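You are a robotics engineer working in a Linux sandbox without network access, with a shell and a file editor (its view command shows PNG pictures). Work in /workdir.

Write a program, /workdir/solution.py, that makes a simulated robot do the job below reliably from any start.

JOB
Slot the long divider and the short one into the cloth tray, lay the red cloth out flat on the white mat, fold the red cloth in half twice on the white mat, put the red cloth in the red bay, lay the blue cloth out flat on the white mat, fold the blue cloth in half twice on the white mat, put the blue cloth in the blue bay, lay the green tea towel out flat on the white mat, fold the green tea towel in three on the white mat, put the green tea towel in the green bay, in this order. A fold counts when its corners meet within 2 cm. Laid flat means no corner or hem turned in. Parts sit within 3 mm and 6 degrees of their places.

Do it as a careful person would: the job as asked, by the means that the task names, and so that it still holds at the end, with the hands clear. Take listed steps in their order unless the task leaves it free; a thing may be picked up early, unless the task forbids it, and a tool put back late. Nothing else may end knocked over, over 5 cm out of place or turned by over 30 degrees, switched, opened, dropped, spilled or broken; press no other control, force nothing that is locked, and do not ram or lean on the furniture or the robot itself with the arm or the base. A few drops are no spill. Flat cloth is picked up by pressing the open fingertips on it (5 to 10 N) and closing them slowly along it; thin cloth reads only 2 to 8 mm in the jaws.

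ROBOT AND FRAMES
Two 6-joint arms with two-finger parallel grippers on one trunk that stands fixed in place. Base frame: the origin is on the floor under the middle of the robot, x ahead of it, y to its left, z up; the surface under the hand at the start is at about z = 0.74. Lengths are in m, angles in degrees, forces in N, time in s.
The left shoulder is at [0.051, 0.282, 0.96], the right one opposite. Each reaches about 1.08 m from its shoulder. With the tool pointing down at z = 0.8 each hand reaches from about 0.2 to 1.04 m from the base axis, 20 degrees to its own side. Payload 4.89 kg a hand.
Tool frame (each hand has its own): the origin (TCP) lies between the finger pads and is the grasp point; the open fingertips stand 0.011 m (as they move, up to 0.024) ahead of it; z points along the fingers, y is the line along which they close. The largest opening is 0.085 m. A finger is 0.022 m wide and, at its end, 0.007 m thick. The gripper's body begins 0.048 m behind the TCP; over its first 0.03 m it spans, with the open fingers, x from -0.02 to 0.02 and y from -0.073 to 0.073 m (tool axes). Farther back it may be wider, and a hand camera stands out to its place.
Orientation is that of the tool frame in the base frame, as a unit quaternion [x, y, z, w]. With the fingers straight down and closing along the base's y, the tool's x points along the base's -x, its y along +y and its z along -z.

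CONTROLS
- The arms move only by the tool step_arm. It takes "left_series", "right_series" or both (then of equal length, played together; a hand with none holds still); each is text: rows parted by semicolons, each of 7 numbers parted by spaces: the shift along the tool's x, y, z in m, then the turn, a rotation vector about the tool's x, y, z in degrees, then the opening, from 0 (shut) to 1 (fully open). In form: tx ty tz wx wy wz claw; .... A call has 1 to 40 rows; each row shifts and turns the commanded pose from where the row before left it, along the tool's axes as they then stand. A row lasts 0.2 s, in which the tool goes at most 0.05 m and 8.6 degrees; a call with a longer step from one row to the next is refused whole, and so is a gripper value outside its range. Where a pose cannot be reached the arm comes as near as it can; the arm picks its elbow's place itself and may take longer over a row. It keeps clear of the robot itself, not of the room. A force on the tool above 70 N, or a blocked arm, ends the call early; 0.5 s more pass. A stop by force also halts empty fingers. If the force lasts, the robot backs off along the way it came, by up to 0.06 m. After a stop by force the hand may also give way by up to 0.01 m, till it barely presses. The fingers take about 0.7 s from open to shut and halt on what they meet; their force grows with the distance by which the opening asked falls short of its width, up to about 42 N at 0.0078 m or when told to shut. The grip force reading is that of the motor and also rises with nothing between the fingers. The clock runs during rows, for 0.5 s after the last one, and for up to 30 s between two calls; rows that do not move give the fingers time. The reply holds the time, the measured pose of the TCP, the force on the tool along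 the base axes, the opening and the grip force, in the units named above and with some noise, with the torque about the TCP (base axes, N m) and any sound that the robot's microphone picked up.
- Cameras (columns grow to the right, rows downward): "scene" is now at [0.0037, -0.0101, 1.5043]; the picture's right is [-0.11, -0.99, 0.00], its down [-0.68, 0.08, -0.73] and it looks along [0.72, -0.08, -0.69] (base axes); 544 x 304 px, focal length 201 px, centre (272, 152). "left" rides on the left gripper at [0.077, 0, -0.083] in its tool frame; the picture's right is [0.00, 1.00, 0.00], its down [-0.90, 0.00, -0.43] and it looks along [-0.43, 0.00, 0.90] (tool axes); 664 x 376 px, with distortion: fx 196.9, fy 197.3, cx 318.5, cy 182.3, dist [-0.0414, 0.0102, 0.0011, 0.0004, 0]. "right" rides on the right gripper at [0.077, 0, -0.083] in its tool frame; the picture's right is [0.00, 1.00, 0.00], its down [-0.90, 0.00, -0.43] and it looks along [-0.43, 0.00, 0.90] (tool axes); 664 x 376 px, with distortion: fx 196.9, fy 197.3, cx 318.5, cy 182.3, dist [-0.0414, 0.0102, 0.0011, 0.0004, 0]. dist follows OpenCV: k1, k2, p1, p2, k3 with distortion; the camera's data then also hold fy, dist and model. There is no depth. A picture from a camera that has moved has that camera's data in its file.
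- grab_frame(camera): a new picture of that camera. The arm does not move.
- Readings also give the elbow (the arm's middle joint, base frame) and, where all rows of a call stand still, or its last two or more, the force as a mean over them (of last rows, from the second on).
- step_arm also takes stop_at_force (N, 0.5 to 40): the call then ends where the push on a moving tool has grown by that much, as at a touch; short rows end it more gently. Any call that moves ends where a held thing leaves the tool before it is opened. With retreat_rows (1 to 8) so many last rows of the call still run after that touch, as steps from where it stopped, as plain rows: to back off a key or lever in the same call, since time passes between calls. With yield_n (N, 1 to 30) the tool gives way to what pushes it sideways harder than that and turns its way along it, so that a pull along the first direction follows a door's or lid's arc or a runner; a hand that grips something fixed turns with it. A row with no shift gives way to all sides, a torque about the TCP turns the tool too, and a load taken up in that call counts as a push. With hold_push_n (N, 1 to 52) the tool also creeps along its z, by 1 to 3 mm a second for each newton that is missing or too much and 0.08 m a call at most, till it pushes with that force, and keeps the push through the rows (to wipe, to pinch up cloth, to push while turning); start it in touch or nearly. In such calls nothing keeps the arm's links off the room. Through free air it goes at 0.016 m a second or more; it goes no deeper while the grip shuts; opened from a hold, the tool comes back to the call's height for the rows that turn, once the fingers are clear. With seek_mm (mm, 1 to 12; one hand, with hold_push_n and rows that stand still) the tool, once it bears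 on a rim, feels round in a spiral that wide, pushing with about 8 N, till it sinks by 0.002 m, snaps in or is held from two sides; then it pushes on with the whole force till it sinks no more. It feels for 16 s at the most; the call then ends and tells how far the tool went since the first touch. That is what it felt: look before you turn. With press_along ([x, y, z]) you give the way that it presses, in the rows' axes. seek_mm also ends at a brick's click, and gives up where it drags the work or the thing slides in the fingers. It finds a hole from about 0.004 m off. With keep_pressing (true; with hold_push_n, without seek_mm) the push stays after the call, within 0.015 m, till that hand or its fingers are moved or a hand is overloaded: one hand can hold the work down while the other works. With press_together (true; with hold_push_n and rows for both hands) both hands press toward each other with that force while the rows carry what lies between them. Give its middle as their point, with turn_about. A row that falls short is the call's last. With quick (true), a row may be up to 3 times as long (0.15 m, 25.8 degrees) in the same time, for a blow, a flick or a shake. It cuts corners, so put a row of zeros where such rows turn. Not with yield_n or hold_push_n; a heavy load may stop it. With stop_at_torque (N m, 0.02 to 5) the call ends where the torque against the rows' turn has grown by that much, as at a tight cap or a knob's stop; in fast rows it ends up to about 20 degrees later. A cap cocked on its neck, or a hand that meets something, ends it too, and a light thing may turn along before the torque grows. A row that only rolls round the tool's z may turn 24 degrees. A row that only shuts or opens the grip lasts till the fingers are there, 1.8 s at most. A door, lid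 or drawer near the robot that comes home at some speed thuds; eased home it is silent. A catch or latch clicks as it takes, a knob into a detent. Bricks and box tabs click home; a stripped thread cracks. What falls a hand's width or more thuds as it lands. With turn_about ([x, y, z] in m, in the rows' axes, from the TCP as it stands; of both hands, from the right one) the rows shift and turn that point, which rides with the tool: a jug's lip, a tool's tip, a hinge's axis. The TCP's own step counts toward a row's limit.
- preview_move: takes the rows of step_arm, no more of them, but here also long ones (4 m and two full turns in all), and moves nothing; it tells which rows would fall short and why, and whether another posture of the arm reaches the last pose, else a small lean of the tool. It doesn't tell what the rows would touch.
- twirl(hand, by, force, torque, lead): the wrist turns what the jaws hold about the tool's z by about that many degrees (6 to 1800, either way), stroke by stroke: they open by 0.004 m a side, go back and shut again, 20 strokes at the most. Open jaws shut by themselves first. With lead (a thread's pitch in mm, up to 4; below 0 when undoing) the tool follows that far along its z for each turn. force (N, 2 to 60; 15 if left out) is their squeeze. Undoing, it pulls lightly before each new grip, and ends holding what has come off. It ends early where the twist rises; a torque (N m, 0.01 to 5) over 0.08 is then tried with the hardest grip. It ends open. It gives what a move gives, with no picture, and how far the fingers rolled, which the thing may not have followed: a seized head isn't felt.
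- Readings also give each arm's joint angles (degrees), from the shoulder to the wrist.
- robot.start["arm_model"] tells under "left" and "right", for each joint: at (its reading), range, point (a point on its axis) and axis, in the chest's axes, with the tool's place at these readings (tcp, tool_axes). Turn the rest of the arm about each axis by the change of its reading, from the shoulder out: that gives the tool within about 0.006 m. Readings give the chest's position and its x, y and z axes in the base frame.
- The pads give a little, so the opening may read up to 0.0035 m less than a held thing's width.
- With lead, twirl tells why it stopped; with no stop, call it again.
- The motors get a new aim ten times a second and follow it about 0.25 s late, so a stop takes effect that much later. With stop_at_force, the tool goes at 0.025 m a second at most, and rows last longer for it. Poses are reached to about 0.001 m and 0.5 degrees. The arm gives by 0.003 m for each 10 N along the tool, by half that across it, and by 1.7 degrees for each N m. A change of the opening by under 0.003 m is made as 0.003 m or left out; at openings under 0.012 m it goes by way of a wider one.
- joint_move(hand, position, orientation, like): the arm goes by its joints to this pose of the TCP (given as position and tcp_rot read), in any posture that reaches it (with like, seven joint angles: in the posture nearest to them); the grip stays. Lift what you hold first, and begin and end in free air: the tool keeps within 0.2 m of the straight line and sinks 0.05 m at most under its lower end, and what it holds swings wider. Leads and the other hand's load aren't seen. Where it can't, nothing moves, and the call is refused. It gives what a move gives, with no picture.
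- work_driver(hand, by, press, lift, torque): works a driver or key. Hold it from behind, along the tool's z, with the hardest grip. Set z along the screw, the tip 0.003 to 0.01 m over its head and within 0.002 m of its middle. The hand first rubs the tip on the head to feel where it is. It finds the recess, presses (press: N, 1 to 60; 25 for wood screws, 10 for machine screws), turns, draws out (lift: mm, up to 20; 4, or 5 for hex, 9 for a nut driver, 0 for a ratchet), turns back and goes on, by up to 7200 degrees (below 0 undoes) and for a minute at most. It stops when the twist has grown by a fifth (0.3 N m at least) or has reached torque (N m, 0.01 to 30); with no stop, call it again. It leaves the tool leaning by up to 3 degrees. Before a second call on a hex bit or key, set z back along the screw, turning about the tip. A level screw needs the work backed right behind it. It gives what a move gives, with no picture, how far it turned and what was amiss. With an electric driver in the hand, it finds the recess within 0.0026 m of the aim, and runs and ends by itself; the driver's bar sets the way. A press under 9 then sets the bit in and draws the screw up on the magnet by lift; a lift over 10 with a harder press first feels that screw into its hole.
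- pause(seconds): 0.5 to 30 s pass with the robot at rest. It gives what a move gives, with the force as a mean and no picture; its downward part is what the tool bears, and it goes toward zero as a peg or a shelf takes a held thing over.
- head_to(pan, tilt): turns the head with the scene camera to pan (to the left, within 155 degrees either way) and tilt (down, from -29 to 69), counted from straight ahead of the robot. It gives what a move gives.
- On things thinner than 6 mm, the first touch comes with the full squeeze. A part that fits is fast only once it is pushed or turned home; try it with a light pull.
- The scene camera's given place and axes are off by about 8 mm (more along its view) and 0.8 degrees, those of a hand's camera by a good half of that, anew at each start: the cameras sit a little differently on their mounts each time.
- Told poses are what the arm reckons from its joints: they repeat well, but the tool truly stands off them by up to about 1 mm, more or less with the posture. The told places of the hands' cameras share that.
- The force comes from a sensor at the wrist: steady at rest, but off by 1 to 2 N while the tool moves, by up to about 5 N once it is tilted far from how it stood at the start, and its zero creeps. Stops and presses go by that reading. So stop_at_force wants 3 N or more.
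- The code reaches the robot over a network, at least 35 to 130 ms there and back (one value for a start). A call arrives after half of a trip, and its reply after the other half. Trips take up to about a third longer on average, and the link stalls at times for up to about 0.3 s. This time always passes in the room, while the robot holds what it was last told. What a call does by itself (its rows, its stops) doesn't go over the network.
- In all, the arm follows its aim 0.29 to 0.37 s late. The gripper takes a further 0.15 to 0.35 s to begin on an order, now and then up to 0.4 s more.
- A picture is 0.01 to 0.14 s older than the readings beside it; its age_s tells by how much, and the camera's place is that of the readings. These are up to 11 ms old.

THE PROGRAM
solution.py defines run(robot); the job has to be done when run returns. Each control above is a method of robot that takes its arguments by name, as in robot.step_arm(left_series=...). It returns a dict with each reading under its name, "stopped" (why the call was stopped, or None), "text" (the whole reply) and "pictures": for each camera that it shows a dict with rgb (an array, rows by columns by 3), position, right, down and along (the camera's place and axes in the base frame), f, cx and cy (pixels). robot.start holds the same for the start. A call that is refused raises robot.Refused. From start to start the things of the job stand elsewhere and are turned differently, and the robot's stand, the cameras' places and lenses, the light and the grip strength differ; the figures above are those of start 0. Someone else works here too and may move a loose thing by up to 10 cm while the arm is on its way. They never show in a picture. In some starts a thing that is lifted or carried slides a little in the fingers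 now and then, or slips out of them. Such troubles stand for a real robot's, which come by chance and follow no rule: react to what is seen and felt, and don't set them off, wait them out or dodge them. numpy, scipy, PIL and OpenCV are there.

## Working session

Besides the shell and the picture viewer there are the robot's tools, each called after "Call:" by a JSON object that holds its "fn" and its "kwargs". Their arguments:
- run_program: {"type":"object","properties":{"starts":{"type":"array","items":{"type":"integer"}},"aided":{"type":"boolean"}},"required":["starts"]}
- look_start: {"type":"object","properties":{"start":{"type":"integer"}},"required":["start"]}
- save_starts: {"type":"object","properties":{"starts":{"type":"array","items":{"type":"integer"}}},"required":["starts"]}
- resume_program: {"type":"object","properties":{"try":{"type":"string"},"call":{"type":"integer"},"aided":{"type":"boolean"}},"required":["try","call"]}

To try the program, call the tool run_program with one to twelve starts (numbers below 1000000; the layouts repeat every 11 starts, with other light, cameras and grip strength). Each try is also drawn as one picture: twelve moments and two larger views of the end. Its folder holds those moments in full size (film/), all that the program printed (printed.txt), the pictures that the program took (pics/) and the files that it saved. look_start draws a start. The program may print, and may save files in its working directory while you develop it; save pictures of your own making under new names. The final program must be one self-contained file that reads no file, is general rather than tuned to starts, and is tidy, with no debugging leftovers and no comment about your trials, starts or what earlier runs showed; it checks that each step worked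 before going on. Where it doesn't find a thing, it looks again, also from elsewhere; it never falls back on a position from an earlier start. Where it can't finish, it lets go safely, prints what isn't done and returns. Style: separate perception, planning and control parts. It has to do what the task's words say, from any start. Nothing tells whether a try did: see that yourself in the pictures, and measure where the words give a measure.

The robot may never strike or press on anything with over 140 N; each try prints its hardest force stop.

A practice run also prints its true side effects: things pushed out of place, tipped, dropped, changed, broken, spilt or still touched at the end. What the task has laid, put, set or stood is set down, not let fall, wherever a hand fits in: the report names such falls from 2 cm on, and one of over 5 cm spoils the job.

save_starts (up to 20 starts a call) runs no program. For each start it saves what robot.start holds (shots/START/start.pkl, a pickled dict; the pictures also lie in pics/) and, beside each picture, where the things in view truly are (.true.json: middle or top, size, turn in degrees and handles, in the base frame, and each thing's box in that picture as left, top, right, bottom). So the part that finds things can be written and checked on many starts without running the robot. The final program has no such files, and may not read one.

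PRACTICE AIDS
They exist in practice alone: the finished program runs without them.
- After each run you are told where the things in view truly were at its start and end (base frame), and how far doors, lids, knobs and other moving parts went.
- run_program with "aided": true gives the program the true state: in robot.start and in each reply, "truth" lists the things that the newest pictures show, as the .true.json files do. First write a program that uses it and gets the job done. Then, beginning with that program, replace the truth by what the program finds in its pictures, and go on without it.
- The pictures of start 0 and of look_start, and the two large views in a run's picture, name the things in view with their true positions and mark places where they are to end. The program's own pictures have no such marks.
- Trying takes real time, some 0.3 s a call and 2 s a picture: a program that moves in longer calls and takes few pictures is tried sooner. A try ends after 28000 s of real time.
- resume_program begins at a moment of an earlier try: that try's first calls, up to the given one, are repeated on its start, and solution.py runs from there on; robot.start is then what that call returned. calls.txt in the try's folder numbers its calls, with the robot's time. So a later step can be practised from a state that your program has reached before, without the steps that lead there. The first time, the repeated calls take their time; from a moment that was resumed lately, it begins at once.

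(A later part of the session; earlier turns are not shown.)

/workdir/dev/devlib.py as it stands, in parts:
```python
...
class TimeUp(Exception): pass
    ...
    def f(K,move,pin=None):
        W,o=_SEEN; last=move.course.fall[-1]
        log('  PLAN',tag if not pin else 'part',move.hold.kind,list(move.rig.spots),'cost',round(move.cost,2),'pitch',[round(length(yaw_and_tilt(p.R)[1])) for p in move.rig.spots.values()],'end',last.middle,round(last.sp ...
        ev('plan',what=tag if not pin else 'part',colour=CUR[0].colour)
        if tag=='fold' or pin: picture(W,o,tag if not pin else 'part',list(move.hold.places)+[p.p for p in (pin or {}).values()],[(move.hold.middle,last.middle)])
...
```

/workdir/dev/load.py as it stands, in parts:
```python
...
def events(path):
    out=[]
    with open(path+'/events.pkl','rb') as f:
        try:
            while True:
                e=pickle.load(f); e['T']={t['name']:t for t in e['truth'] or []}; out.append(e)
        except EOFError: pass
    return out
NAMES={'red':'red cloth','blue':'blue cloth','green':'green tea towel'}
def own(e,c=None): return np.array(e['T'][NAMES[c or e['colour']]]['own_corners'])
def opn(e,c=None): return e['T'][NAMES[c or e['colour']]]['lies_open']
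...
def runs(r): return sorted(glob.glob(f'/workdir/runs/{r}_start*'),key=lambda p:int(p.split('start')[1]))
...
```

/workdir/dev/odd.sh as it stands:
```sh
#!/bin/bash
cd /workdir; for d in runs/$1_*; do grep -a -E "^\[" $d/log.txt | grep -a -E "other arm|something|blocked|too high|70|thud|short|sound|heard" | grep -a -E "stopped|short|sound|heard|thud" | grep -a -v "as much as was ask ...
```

```bash
cd /workdir; for a in 110:753 115:412 117:483 120:450; do s=${a%:*}; n=${a#*:}; echo "== $a"; awk -v n=$n '/^\[/{k=substr($1,2)+0} k>n-11&&k<n-2' runs/038_start$s/log.txt | grep -a -v "grab_frame\|VIEW\|pinch\|stretch" | sed -E 's/step_arm +[0-9]+s t=[0-9.]+//; s/ o=[0-9.]*//g' | cut -c1-170 | tail -6; done
```

```text
== 110:753
  PLAN comb -3.0 -91 [('h', -91, 64), ('h', 89, 64), ('h', 90, 21), ('h', -90, 21)] 0.2s
[746]  l:[0.82  0.029 0.779] F=[-0.3, -0.3, 2.5] r:[ 0.814 -0.132  0.778] F=[0.1, -1.5, 0.9]  
[747]  l:[0.818 0.029 0.767] F=[-0.3, -1.4, 2.6] r:[ 0.815 -0.131  0.767] F=[0.8, -2.1, 0.6]  GAP 0.040 (18, 17)
[748]  l:[0.818 0.029 0.767] F=[-0.5, -0.8, 5.9] r:[ 0.815 -0.131  0.767] F=[1.7, -2.3, 2.3]  GAP 0.040 (18, 17)
[749]  l:[0.818 0.028 0.767] F=[-0.9, -0.7, 7.7] r:[ 0.811 -0.301  0.768] F=[0.5, -0.1, 0.1]  
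[750]  l:[0.818 0.029 0.824] F=[0.3, -0.8, 1.4] r:[ 0.811 -0.301  0.828] F=[0.0, -1.1, -0.1]  
== 115:412
  PLAN comb -3.0 -93 [('h', -93, 61), ('h', 87, 61), ('c', -123, 20)] 0.2s
[405]  l:[0.829 0.036 0.778] F=[0.6, 0.2, 0.4] r:[ 0.819 -0.125  0.778] F=[-0.2, 0.8, 0.7]  
[406]  l:[0.827 0.034 0.767] F=[1.7, 0.3, 1.3] r:[ 0.819 -0.126  0.767] F=[-0.2, 1.0, 4.0]  
[407]  l:[0.827 0.034 0.767] F=[1.9, 0.2, 2.5] r:[ 0.819 -0.126  0.767] F=[-0.1, 0.8, 3.4]  
[408]  l:[0.827 0.034 0.766] F=[0.8, 0.8, 6.4] r:[ 0.81  -0.289  0.767] F=[0.6, 3.0, 1.7]  
[409]  l:[0.827 0.034 0.823] F=[0.9, 0.3, 0.0] r:[ 0.81  -0.29   0.827] F=[0.5, 0.5, 0.1]  
== 117:483
[474]  l:[0.733 0.054 1.032] F=[0.7, -0.6, -0.4] r:[ 0.733 -0.217  1.031] F=[-0.4, -0.2, 0.0]  
  PLAN comb 1.5 -87 [('c', 137, 19), ('h', 88, 18), ('h', -92, 18), ('c', -12, 14), ('h', -87, 43), ('h', 93, 43), ('h', -6, 27), ('h', 174, 27)] 0.2s
[477]  l:[0.797 0.    0.778] F=[0.9, -0.9, 0.3] r:[ 0.807 -0.159  0.778] F=[0.0, -0.5, 0.8]  GAP 0.039 (18, 17)
[478]  l:[0.798 0.002 0.767] F=[0.4, -0.2, 3.0] r:[ 0.808 -0.159  0.767] F=[0.3, -1.1, 3.5]  
[479]  l:[0.798 0.001 0.767] F=[0.2, -1.5, 5.8] r:[ 0.815 -0.286  0.767] F=[-0.4, 1.6, 0.2]  
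[480]  l:[0.798 0.002 0.824] F=[0.8, -0.7, -0.3] r:[ 0.816 -0.287  0.826] F=[-0.9, -0.6, 0.5]  
== 120:450
[441]  l:[0.739 0.056 1.031] F=[0.4, 0.4, -0.4] r:[ 0.741 -0.214  1.033] F=[0.6, 0.2, 0.0]  
  PLAN comb -3.0 -87 [('h', -87, 20), ('h', 93, 20)] 0.2s
[444]  l:[ 0.815 -0.053  0.778] F=[0.7, 0.1, 0.1] r:[ 0.82  -0.183  0.778] F=[0.1, 0.2, 0.0]  GAP 0.026 (18, 17)
[445]  l:[ 0.814 -0.055  0.768] F=[0.1, 1.3, 3.3] r:[ 0.82  -0.185  0.767] F=[0.9, -0.3, 3.3]  GAP 0.026 (18, 17)
[446]  l:[ 0.814 -0.055  0.768] F=[-0.3, 1.7, 6.0] r:[ 0.825 -0.286  0.769] F=[1.2, 2.9, 0.7]  
[447]  l:[ 0.814 -0.056  0.824] F=[0.5, 0.9, -0.9] r:[ 0.826 -0.287  0.829] F=[0.5, 0.9, -0.2]  
```

```bash
cd /workdir; cat > dev/st.py <<'EOF'
# st.py RUN... : what each kind of step did to the openness
import sys,collections
exec(open('/workdir/dev/load.py').read())
S=collections.defaultdict(list); R=collections.defaultdict(list)
for run in sys.argv[1:]:
  for r in runs(run):
    E=[e for e in events(r) if e['ev'] in('view','plan','flat','pinch')]; v=None; n=0
    for i,e in enumerate(E):
        if e['ev']=='view': v=e
        if e['ev']=='flat': R[e['colour']=='green'].append(n); n=0
        if e['ev']!='plan' or e['what'] in('fold','part'): continue
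        n+=1; w=next((f for f in E[i+1:] if f['ev']=='view'),None)
        if not w or w['colour']!=v['colour'] or NAMES[v['colour']] not in w['T']: continue
        a,b=opn(v),opn(w); band=0 if a<0.36 else 1 if a<0.62 else 2 if a<0.8 else 3; t='T' if v['colour']=='green' else 'S'
        if e['what']=='lift':
            S[t,band,e['kind'],e['pinch'],'d0' if abs(e['draw'])<35 else 'd180' if abs(e['draw'])>150 else 'd90','F' if e['flip'] else ''].append((a,b))
            if e['kind']=='hem' and b>0.85: c=own(w); S['rel',e['var'].get('rel')].append((a,b))
        else: S[t,band,e['what'],str(e.get('press',''))].append((a,b))
for k in sorted(S,key=str):
    a,b=np.array(S[k]).T
    if len(a)>=4: print(' '.join(map(str,k)).ljust(26),f'n{len(a):3d} {a.mean():.2f}->{b.mean():.2f}  >.8 {np.mean(b>0.8):.2f} >.9 {np.mean(b>0.9):.2f} >.94 {np.mean(b>0.94):.2f} <.6 {np.mean(b<0.6):.2f}')
print({k:sorted(v) for k,v in R.items()})
EOF
python3 dev/st.py 031 038
```

```text
S 0 corner  d90            n191 0.27->0.33  >.8 0.00 >.9 0.00 >.94 0.00 <.6 1.00
S 0 hem  d180              n  5 0.34->0.35  >.8 0.00 >.9 0.00 >.94 0.00 <.6 1.00
S 1 hem  d0                n 78 0.46->0.62  >.8 0.22 >.9 0.05 >.94 0.00 <.6 0.53
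S 1 hem  d0 F              n 34 0.48->0.58  >.8 0.18 >.9 0.06 >.94 0.03 <.6 0.62
S 1 hem  d180              n 48 0.46->0.58  >.8 0.19 >.9 0.06 >.94 0.02 <.6 0.65
S 1 hem deep d0            n  4 0.48->0.62  >.8 0.25 >.9 0.00 >.94 0.00 <.6 0.50
S 1 hem deep d180          n  5 0.44->0.39  >.8 0.00 >.9 0.00 >.94 0.00 <.6 1.00
S 1 hem top d0             n 13 0.47->0.56  >.8 0.15 >.9 0.08 >.94 0.00 <.6 0.77
S 1 hem top d180           n  6 0.46->0.51  >.8 0.00 >.9 0.00 >.94 0.00 <.6 0.83
S 2 hem  d0                n 22 0.69->0.81  >.8 0.59 >.9 0.32 >.94 0.05 <.6 0.09
S 2 hem  d0 F              n 10 0.68->0.81  >.8 0.70 >.9 0.10 >.94 0.00 <.6 0.00
S 2 hem  d180              n  9 0.68->0.83  >.8 0.56 >.9 0.11 >.94 0.11 <.6 0.00
S 2 overhang               n  5 0.79->0.89  >.8 0.80 >.9 0.60 >.94 0.00 <.6 0.00
S 3 comb -3.0              n 81 0.90->0.90  >.8 0.95 >.9 0.68 >.94 0.21 <.6 0.02
S 3 comb 1.5               n 88 0.89->0.90  >.8 0.99 >.9 0.52 >.94 0.09 <.6 0.01
S 3 hem  d0                n 24 0.91->0.91  >.8 1.00 >.9 0.58 >.94 0.08 <.6 0.00
S 3 hem  d0 F              n  5 0.88->0.82  >.8 0.80 >.9 0.40 >.94 0.20 <.6 0.00
S 3 hem  d180              n  6 0.90->0.86  >.8 0.83 >.9 0.33 >.94 0.00 <.6 0.00
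S 3 hem top d0             n  7 0.89->0.81  >.8 0.86 >.9 0.14 >.94 0.14 <.6 0.14
S 3 overhang               n 94 0.88->0.91  >.8 1.00 >.9 0.60 >.94 0.13 <.6 0.00
S 3 shift                  n 18 0.91->0.91  >.8 1.00 >.9 0.61 >.94 0.28 <.6 0.00
T 0 corner  d90            n 47 0.28->0.36  >.8 0.00 >.9 0.00 >.94 0.00 <.6 1.00
T 1 hem  d0                n 27 0.45->0.67  >.8 0.41 >.9 0.22 >.94 0.15 <.6 0.52
T 1 hem  d0 F              n 20 0.46->0.64  >.8 0.30 >.9 0.15 >.94 0.05 <.6 0.50
T 1 hem  d180              n 12 0.49->0.65  >.8 0.17 >.9 0.17 >.94 0.00 <.6 0.33
T 2 hem  d0                n  7 0.70->0.75  >.8 0.43 >.9 0.29 >.94 0.14 <.6 0.29
T 2 hem  d0 F              n  8 0.71->0.85  >.8 0.88 >.9 0.38 >.94 0.00 <.6 0.00
T 3 comb -3.0              n 48 0.91->0.91  >.8 0.98 >.9 0.67 >.94 0.12 <.6 0.02
T 3 comb 1.5               n 40 0.90->0.88  >.8 0.93 >.9 0.53 >.94 0.10 <.6 0.05
T 3 hem  d0                n 20 0.91->0.89  >.8 0.95 >.9 0.75 >.94 0.20 <.6 0.05
T 3 hem  d0 F              n 13 0.89->0.88  >.8 0.85 >.9 0.46 >.94 0.15 <.6 0.00
T 3 hem  d180              n 10 0.93->0.92  >.8 1.00 >.9 0.70 >.94 0.30 <.6 0.00
T 3 hem  d90               n  5 0.89->0.87  >.8 0.80 >.9 0.40 >.94 0.00 <.6 0.00
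T 3 hem top d0             n  5 0.91->0.87  >.8 0.80 >.9 0.20 >.94 0.20 <.6 0.00
T 3 overhang               n 21 0.86->0.89  >.8 0.90 >.9 0.52 >.94 0.10 <.6 0.00
T 3 shift                  n 12 0.93->0.93  >.8 1.00 >.9 0.83 >.94 0.17 <.6 0.00
rel plain                  n 74 0.74->0.91  >.8 1.00 >.9 0.68 >.94 0.20 <.6 0.00
rel unpinch                n 75 0.75->0.91  >.8 1.00 >.9 0.51 >.94 0.12 <.6 0.00
{False: [2, 3, 3, 3, 4, 4, 4, 4, 4, 5, 5, 5, 5, 6, 6, 6, 6, 6, 6, 7, 7, 7, 8, 8, 8, 8, 9, 9, 9, 9, 9, 9, 9, 10, 10, 10, 10, 11, 11, 11, 11, 11, 11, 12, 12, 12, 13, 13, 13, 14, 15, 15, 16, 18, 20, 20, 20, 22, 22, 22, 23, 29], True: [1, 1, 5, 6, 7, 7, 9, 10, 10, 10, 11, 13, 15, 16, 16, 17, 17, 18, 19, 20, 22, 22, 25]}
```

```bash
cd /workdir; cat dev/mkset.py; ls sets
```

```text
# mkset.py RUN...  -> /workdir/sets/RUN.pkl with outlines and truth of all two-hand views
exec(open('/workdir/dev/load.py').read())
from multiprocessing import Pool
def one(r):
    out=[]; my=None
    for f in sorted(glob.glob(r+'/g*_left.png')):
        n=int(f[-13:-9])+1; fs=[f,f"{r}/g{n:04d}_right.png"]
        if not os.path.exists(fs[1]): continue
        P=[shot(f) for f in fs]; T=P[1].truth; pos=[np.array(P[1].state[s+'_position']) for s in SIDES]
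        if 'white mat' in T: my=T['white mat']['top'][1]
        if n<4 or min(pos[0][2],pos[1][2])<0.98 or my is None or min(P[1].state[s+'_opening'] for s in SIDES)<0.08: continue
        cs=[c for c in NAMES if NAMES[c] in T]
        if not cs: continue
        c=min(cs,key=lambda c:length((np.array(T[NAMES[c]]['centre'])-(pos[0]+pos[1])/2)[:2])); t=T[NAMES[c]]
        o=find_outline(P,c,np.array(t['centre'][:2]),0.745,lambda p:p[...,1]<my-0.215)
        if o is None: continue
        out.append(dict(run=r,n=n,colour=c,mask=np.packbits(o.mask),centre=np.array(t['centre'][:2]),whole=o.whole,own=np.array(t['own_corners']),op=t['lies_open'],top=t['top_z'],files=fs,my=my,cal=P[0].pose is not P[0].told))
    return out
if __name__=='__main__':
  os.makedirs('sets',exist_ok=True)
  for run in sys.argv[1:]:
    with Pool(2) as p: D=sum(p.map(one,runs(run)),[])
    pickle.dump(D,open(f'sets/{run}.pkl','wb')); print(run,len(D),sum(d['cal'] for d in D),[sum(d['colour']==c for d in D) for c in NAMES])
011.pkl
012.pkl
013.pkl
```

```bash
cd /workdir; ls dev; wc -l dev/p[0-9]*.py; cat dev/build.sh
```

```text
base0.py
build.sh
dbg.py
devlib.py
draw.py
ed.py
fake.py
fake2.py
fe.py
folds.py
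fpics.py
g.py
kin.py
l.sh
last.sh
load.py
mkset.py
mont.py
odd.sh
old_p2b.py
old_p3b.py
old_p5.py
p0_head.py
p1_geom.py
p2_cam.py
p2b_cloth.py
p2c_bench.py
p2d_parts.py
p3_plan.py
p3a_parts.py
p3b_cloth.py
p3c_moves.py
p3c_rim.py
p3d_strategy.py
p4_ctl.py
p4b_mover.py
p4c_parts.py
p5_cloth.py
p6_job.py
pstat.py
res.sh
rows.py
seq.py
st.py
sum.sh
t1.py
t2.py
tw.py
x10.py
x11.py
x12.py
x13.py
x14.py
x15.py
x16.py
x17.py
x18.py
x19.py
x2.py
x20.py
x21.py
x3.py
x4.py
x5.py
x6.py
x7.py
x8.py
x9.py
xc.py
xe.py
xf.py
xv.py
zoom.py
    26 dev/p0_head.py
   153 dev/p1_geom.py
    90 dev/p2_cam.py
   176 dev/p2b_cloth.py
   139 dev/p2c_bench.py
   253 dev/p2d_parts.py
   128 dev/p3_plan.py
   199 dev/p3a_parts.py
   133 dev/p3b_cloth.py
   324 dev/p3c_moves.py
   143 dev/p3c_rim.py
   107 dev/p3d_strategy.py
    95 dev/p4_ctl.py
    82 dev/p4b_mover.py
   289 dev/p4c_parts.py
   343 dev/p5_cloth.py
    28 dev/p6_job.py
  2708 total
#!/bin/bash
# usage: build.sh [extra files]; the parts first, then the extras
cd /workdir; cat dev/p[0-9]*.py "$@" > solution.py; python3 -m py_compile solution.py && wc -l solution.py
```

```bash
cd /workdir; cat dev/p5_cloth.py
```

```text
PIN_PRESS, COMB_PIN_PRESS, SLIDE_PRESS = 14.0, 8.0, 6.0


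class ClothHands:
    """What the hands do with cloth: pinch it, take it along a course, comb it and slide it."""

    def __init__(self, hands, mover):
        self.hands, self.mover = hands, mover

    def holding(self, sides, least=0.0006):
        return all(self.hands.opening(side) > least for side in sides)

    def close_along(self, spots, push, pinch, outward):
        """The rows with which hands that touch the cloth press on it and close along it.

        The press is eased before the last squeeze, which could otherwise drive the cloth into the mat.
        """
        rows, claws = {}, np.linspace(pinch.claw, 0.1, max(3, int(pinch.claw / 0.08)))
        for side, pose in spots.items():
            sway = 0.0013 * unit(pose.R[:, 0] * [1, 1, 0])
            rises = np.diff(finger_reach(claws)) * abs(pose.R[2, 2])
            closing = [(at_height(-outward * pinch.slide / len(rises), rise), claw) for rise, claw in zip(rises, claws[1:])]
            closing += [(0 * UP, 0.1)] * 2
            rows[side] = [((push[side] - pinch.press) / ARM_STIFFNESS * UP, pinch.claw), (0 * UP, pinch.claw)]
            rows[side] += [(shift + sway * (-1) ** k, claw) for k, (shift, claw) in enumerate(closing)]
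            rows[side] += [((pinch.press - 0.5) / ARM_STIFFNESS * UP - sway * (len(closing) % 2), 0.0), (0 * UP, 0.0)]
        return rows

    def pinch(self, move, pin=None):
        """Pinches up the hold of a move, while another hand may press down at pin; True if each hand then holds cloth."""
        spots, pinch = move.rig.spots, move.hold.pinch
        push = self.mover.touch({**spots, **(pin or {})}, pinch.claw)
        for side in pin or ():
            self.hands.nudge({side: [((push[side] - PIN_PRESS) / ARM_STIFFNESS * UP, pinch.claw)]})
        self.hands.nudge(self.close_along(spots, push, pinch, move.hold.outward))
        return self.holding(spots)

    def let_go(self, sides, claw=0.6):
        away = {side: self.hands.pose(side).backed(0.06) for side in sides}
        self.hands.move({side + "_claw": claw for side in sides}, dict(rows=1), away)

    def follow(self, path, speed):
        """Takes the hands along a path; goes on with one hand if the other loses its hold. False if both have."""
        hands, first = self.hands, next(iter(path[0]))
        for _ in range(3):
            stopped = hands.move(*[dict(poses, speed=speed) for poses in path])
            if not any(self.holding([side]) for side in path[0]):
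                return False
            if not stopped:
                break
            path = path[nearest_leg([poses[first].p for poses in path], hands.pose(first).p):]
        return True

    def stretch(self, move, widest):
        """Draws the hands apart till the hem between them is taut; returns the Rig as it then is."""
        hands = self.hands
        taut = hands.move(dict(widest.poses(move.course.rise[-1]), speed=0.02), stop_at_force=3)
        return move.rig.widened(length((hands.pose("left").p - hands.pose("right").p)[:2]) - 0.004 * bool(taut))

    def lift_and_lay(self, move, widest):
        """Lifts a cloth, stretches it and lays it down; returns where it was let go and whether a hand held
        several layers, or None if it did not come up."""
        hands, rig, course = self.hands, move.rig, move.course
        if not (self.pinch(move) and self.follow(rig.path(course.rise), 0.18)):
            return self.let_go(rig.spots)
        layered = max(hands.opening(side) for side in rig.spots) > ONE_PLY
        if widest.span > rig.span + 0.004 and self.holding(rig.spots):
            rig = self.stretch(move, widest)
        self.follow(rig.path(course.fall) or move.rig.path(course.fall), 0.15)
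        places = [hands.pose(side).p[:2] for side in rig.spots]
        self.release(move)
        return places, layered

    def release(self, move):
        self.let_go(move.rig.spots)

    def drape(self, move):
        """Lifts a cloth by a crease and lays it down folded; the fingers slip off the crease barely open."""
        hands, sides, reach = self.hands, move.rig.spots, self.mover.reach
        if not self.pinch(move):
            return self.let_go(sides, 0.45)
        self.follow(move.rig.path(move.course.rise + move.course.fall), 0.12)
        hands.move(dict(rows=1), {side + "_claw": 0.15 for side in sides})
        off, away = ({side: reach.lean(side, hands.pose(side).backed(0.035).raised(up), 0.006) or hands.pose(side).raised(up)
                      for side in sides} for up in (0.004, 0.07))
        hands.move(dict(off, speed=0.1), away)

    def part(self, move, pin):
        """Takes a cloth along a course while the other hand presses down at pin."""
        if self.pinch(move, pin):
            self.follow(move.rig.path(move.course.rise + move.course.fall), 0.12)
        self.let_go([*move.rig.spots, *pin], 0.4)

    def scoop_and_lay(self, move):
        """Scoops up an end that juts out over the table's edge and lays it down elsewhere; False if it was not caught."""
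        hands, sides = self.hands, list(move.approach[0])

        def claws(claw):
            return {side + "_claw": claw for side in sides}

        if len(sides) == 1:
            self.mover.rest(other_side(*sides))
        self.mover.go(move.approach[0], **claws(SCOOP_CLAW))
        hands.move(*move.approach[1:-1], dict(move.approach[-1], speed=0.1), dict(rows=1))
        if all(length(hands.pose(side).p - pose.p) < 0.004 for side, pose in move.approach[-1].items()):
            hands.move(*[dict(poses, speed=0.05) for poses in move.scoop[:-1]], dict(move.scoop[-1], **claws(0.0), rows=6), dict(rows=3))
            if self.holding(sides):
                self.follow(move.course, 0.1)
                hands.move(dict(rows=1), claws(SLIP_CLAW), dict(rows=1), dict(move.slip[0], speed=0.07), move.slip[1])
                return True
        hands.move(claws(SLIP_CLAW), {side: hands.pose(side).shifted([-0.04, 0, 0]) for side in sides}, move.approach[0])
        return False

    def comb(self, comb):
        hands, push = self.hands, self.mover.touch(comb.spots, 0.0)
        count, rows = int(length(comb.stroke) / 0.008), {}
        for side in comb.spots:
            press, stroke = (comb.press, comb.stroke) if side == comb.sweeper else (COMB_PIN_PRESS, 0 * UP)
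            rows[side] = [(shift, 0.0) for shift in [(push[side] - press) / ARM_STIFFNESS * UP, 0 * UP] + [stroke / count] * count]
        hands.nudge(rows)
        hands.move({side: hands.pose(side).backed(0.06) for side in comb.spots})

    def slide(self, slide):
        hands, side = self.hands, slide.side
        self.mover.touch({side: slide.poses[0]}, 1.0)
        z = hands.pose(side).p[2]
        hands.move(*[{side: Pose(at_height(pose.p, z), pose.R), "speed": 0.1} for pose in slide.poses[1:]], dict(rows=1),
                   hold_push_n=SLIDE_PRESS)
        hands.move({side: hands.pose(side).raised(0.06)})

    def fish(self, side, above, goal):
        """Feels down from a pose for cloth at an unknown height, pinches it up and lowers it at goal."""
        hands = self.hands
        self.mover.rest(other_side(side))
        self.mover.go({side: above}, **{side + "_claw": STACK_PINCH.claw})
        hands.move({side: above.raised(TABLE_Z - above.p[2])}, stop_at_force=4)
        hands.nudge(self.close_along({side: above}, {side: 4.0}, STACK_PINCH, np.zeros(2)))
        if self.holding([side]):
            way = [above.raised(0.2), goal.raised(above.p[2] + 0.2 - goal.p[2]), goal]
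            self.follow([{side: self.mover.reach.lean(side, pose) or pose} for pose in way], 0.12)
        self.let_go([side], STACK_PINCH.claw)


ROUNDS = 70     # how often a cloth is looked at and handled to spread it before it is given up


class ClothHandler:
    """Spreads, folds and stows the cloths, looking after each step at what came of it."""

    def __init__(self, hands, mover, bench, tray):
        self.hands, self.mover, self.bench, self.tray = hands, mover, bench, tray
        self.reach, self.work = mover.reach, ClothHands(hands, mover)
        self.planner, self.edge = ClothPlanner(self.reach, bench), EdgePlanner(self.reach, bench)
        self.chance = np.random.default_rng(0)
        self.waiting = list(CLOTHS)     # the cloths that are not yet in their bays
        self.expected = None            # where the cloth in work should lie
        self.pictures = []
        self.rounds = 0

    def view(self, at):
        """Takes a picture with each hand from over this place."""
        goal = {}
        for side, aside in zip(SIDES, (0.135, -0.135)):
            for pull in (0.0, 0.06, 0.12, 0.2):
                place = at + [0, aside] + pull * unit(self.reach.arms[side].base[:2] - at)
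                goal[side] = self.reach.lean(side, Pose(at_height(place, self.bench.mat_z + 0.29), tool_down(0)))
                if goal[side] and length(yaw_and_tilt(goal[side].R)[1]) < 25:
                    break
        self.mover.go({s: pose or self.reach.rest_pose(s) for s, pose in goal.items()}, settle=True, left_claw=1, right_claw=1)
        self.pictures = [self.hands.look(side) for side in SIDES]

    def outline_of(self, cloth, near, layers=1):
        """The outline of a cloth outside the tray in the newest pictures, or None."""
        to_tray = self.tray.pose.inverse()
        return find_outline(self.pictures, cloth.colour, near, self.bench.mat_z + 0.002 + LAYER * layers,
                            lambda points: abs(to_tray @ points)[..., :2].max(axis=-1) < TRAY_HALF + 0.003)

    def find(self, cloth, layers=1):
        """The outline of a cloth, looked for where it is expected, then round the mat, and at last in the tray."""
        places = [self.bench.mat + shift for shift in ([0, 0.32], [0, 0], [0, 0.5], [0.18, 0.15])]
        for at in places if self.expected is None else [self.expected] + places:
            for _ in range(3):
                self.view(at)
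                outline = self.outline_of(cloth, at, layers)
                if outline is None or (outline.whole and length(outline.centre - at) < 0.13):
                    break
                at = np.maximum(outline.centre, [self.bench.edge_x + 0.08, -np.inf])
            if outline:
                self.expected = np.maximum(outline.centre, [self.bench.edge_x + 0.08, -np.inf])
                return outline
        self.fetch_from_tray(cloth)
        raise Setback(f"the {cloth.name} was not found")

    def in_the_way(self, cloth, outline, other):
        """Whether another cloth lies where this one is worked, or touches it and so may be caught in it."""
        inside = abs(self.bench.local(other.points) - self.bench.local(self.planner.place_for(cloth))) < np.flip(cloth.size) / 2
        touching = min(length(point - outline.nearest(point)) for point in other.points[::4]) < 0.008
        return touching or inside.all(axis=1).any()

    def make_room(self, cloth, outline, others):
        """Takes another cloth that is in the way off to the left; returns whether there was one."""
        for name, other in others.items():
            park = self.bench.mat + [-0.04, 0.33 if name == self.waiting[1].name and len(others) > 1 else 0.44]
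            plan = self.in_the_way(cloth, outline, other) and self.planner.parting(outline, other, park)
            if plan:
                self.work.part(*plan)
                return True
        return False

    def spread(self, cloth):
        """Lays a cloth out flat on the mat; returns its outline."""
        spreading, partings = Spreading(self.planner, cloth, self.chance), 0
        while self.rounds < ROUNDS:
            self.rounds += 1
            outline = self.find(cloth)
            others = {c.name: seen for c in self.waiting if c is not cloth and (seen := self.outline_of(c, outline.centre))}
            if spreading.set_down and self.make_room(cloth, outline, others):
                partings += 1
                if partings > 3:
                    raise Impasse(f"the {cloth.name} is caught in another cloth and does not come free")
                continue
            step = spreading.next_step(outline, list(others.values()))
            if step is None:
                return outline
            if isinstance(step, Comb):
                self.work.comb(step)
                continue
            if isinstance(step, Slide):
                self.work.slide(step)
            elif laid := self.work.lift_and_lay(step, self.planner.widest(step, cloth.size[0] - 0.02)):
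                spreading.lifted(*laid)
                partings = 0
            else:
                spreading.missed += step.hold.places
                continue
            self.expected = self.planner.place_for(cloth)
        raise Setback(f"the {cloth.name} does not come to lie flat")

    def fold_first(self, cloth, outline):
        """Halves a square cloth, or lays a long one in three; returns its outline."""
        for _ in range(4):
            corners = outline.quad()
            if move := self.planner.first_fold(corners, cloth):
                self.work.drape(move)
            elif slide := self.planner.handier(corners):
                self.work.slide(slide)
            outline = self.find(cloth, 2)
            if lies_as(outline, cloth.sizes[1]):
                return outline
            if not lies_as(outline, cloth.size) or find_flaws(outline, cloth.size, 0.005):
                break
        raise Setback(f"the first fold of the {cloth.name} went amiss")

    def present(self, cloth, outline, size, facing):
        """Slides a folded cloth till the side that faces this way juts out over the table's edge; returns its corners."""
        layers = round(np.prod(cloth.size) / np.prod(size))
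        for _ in range(4):
            corners = outline.quad()
            edge, outward = side_facing(corners, facing)
            if abs(wrap(bearing(outward) - 180)) < 5 and -0.009 < self.bench.edge_x - edge[0] - JUT < 0.015:
                return corners
            slide = self.planner.presenting(corners, facing, layers)
            if slide is None:
                break
            self.work.slide(slide)
            self.expected, facing = slide.poses[-1].p[:2], heading(180)[:2]
            outline = self.find(cloth, layers)
            if not lies_as(outline, size):
                break
        raise Setback(f"the {cloth.name} could not be brought to the table's edge")

    def fold_again(self, cloth, outline):
        """Halves a cloth again whose first crease is on its far side; its corners come to lie far right. Returns its outline."""
        facing = heading(90)[:2]
        for _ in range(3):
            move = self.edge.folding_over(self.present(cloth, outline, cloth.sizes[1], facing))
            if move is None:
                break
            self.work.scoop_and_lay(move)
            outline, facing = self.find(cloth, 4), heading(180)[:2]
            if lies_as(outline, cloth.sizes[2]):
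                return outline
            if not lies_as(outline, cloth.sizes[1]):
                break
        raise Setback(f"the second fold of the {cloth.name} went amiss")

    def look_into_bay(self, cloth):
        """The outline of what lies of a cloth in and round its bay, seen from straight above, or None."""
        bay = self.tray.bay(cloth.colour)
        self.pictures = self.mover.look_at("right", bay.p, [0, 20, -20, 45, -45], distance=0.3, steepness=88)
        return self.pictures and find_outline(self.pictures, cloth.colour, bay.p, bay.p[2] + 0.006)

    def fetch_from_tray(self, cloth):
        """Takes a cloth that lies in or on the tray back to the mat."""
        self.mover.rest("left")
        outline = self.look_into_bay(cloth)
        if outline and outline.area > 1.6 * np.prod(LABEL_SIZE):
            above = self.planner.over_tray(outline, self.tray.pose)
            self.expected = self.bench.mat
            self.work.fish("right", above, Pose(at_height(self.bench.mat, self.bench.mat_z + 0.06), above.R))

    def stow(self, cloth, outline):
        """Puts a folded cloth into its bay; a square is held near its corners, so that these stay together."""
        facing, aside, draws = (heading(0), 0.025, {0: 0.008, -90: 0.008}) if cloth.square else (heading(180), 0.0, {90: 0.065, -90: 0.022})
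        for _ in range(3):
            corners = self.present(cloth, outline, cloth.sizes[-1], facing[:2])
            self.mover.rest("left")
            self.tray.look([c.colour for c in self.waiting])
            move = self.edge.into_bay(corners, aside, self.tray.bay(cloth.colour), draws)
            if move is None:
                raise Setback(f"the {cloth.colour} bay is out of reach")
            if self.work.scoop_and_lay(move):
                stowed = self.look_into_bay(cloth)
                if stowed and lies_in_bay(stowed, cloth, self.tray.bay(cloth.colour)):
                    return
                self.fetch_from_tray(cloth)
                break
            outline, facing = self.find(cloth, 4), heading(180)
            if not lies_as(outline, cloth.sizes[-1]):
                break
        raise Setback(f"the {cloth.name} did not come to lie folded in its bay")

    def put_away(self, cloth):
        """Spreads, folds and stows one cloth, beginning anew where a step goes amiss."""
        self.expected, self.rounds, troubles = None, 0, []
        while self.rounds < ROUNDS and len(troubles) < 10:
            try:
                outline = self.fold_first(cloth, self.spread(cloth))
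                self.stow(cloth, self.fold_again(cloth, outline) if cloth.square else outline)
                return self.waiting.remove(cloth)
            except Impasse:
                raise
            except Setback as setback:
                troubles.append(setback)
                self.regroup(setback)
        raise troubles[-1]

    def regroup(self, setback):
        low = [side for side in SIDES if self.hands.pose(side).p[2] < TABLE_Z + 0.12 or self.hands.claw[side] < 0.1]
        if low:
            self.work.let_go(low)
```

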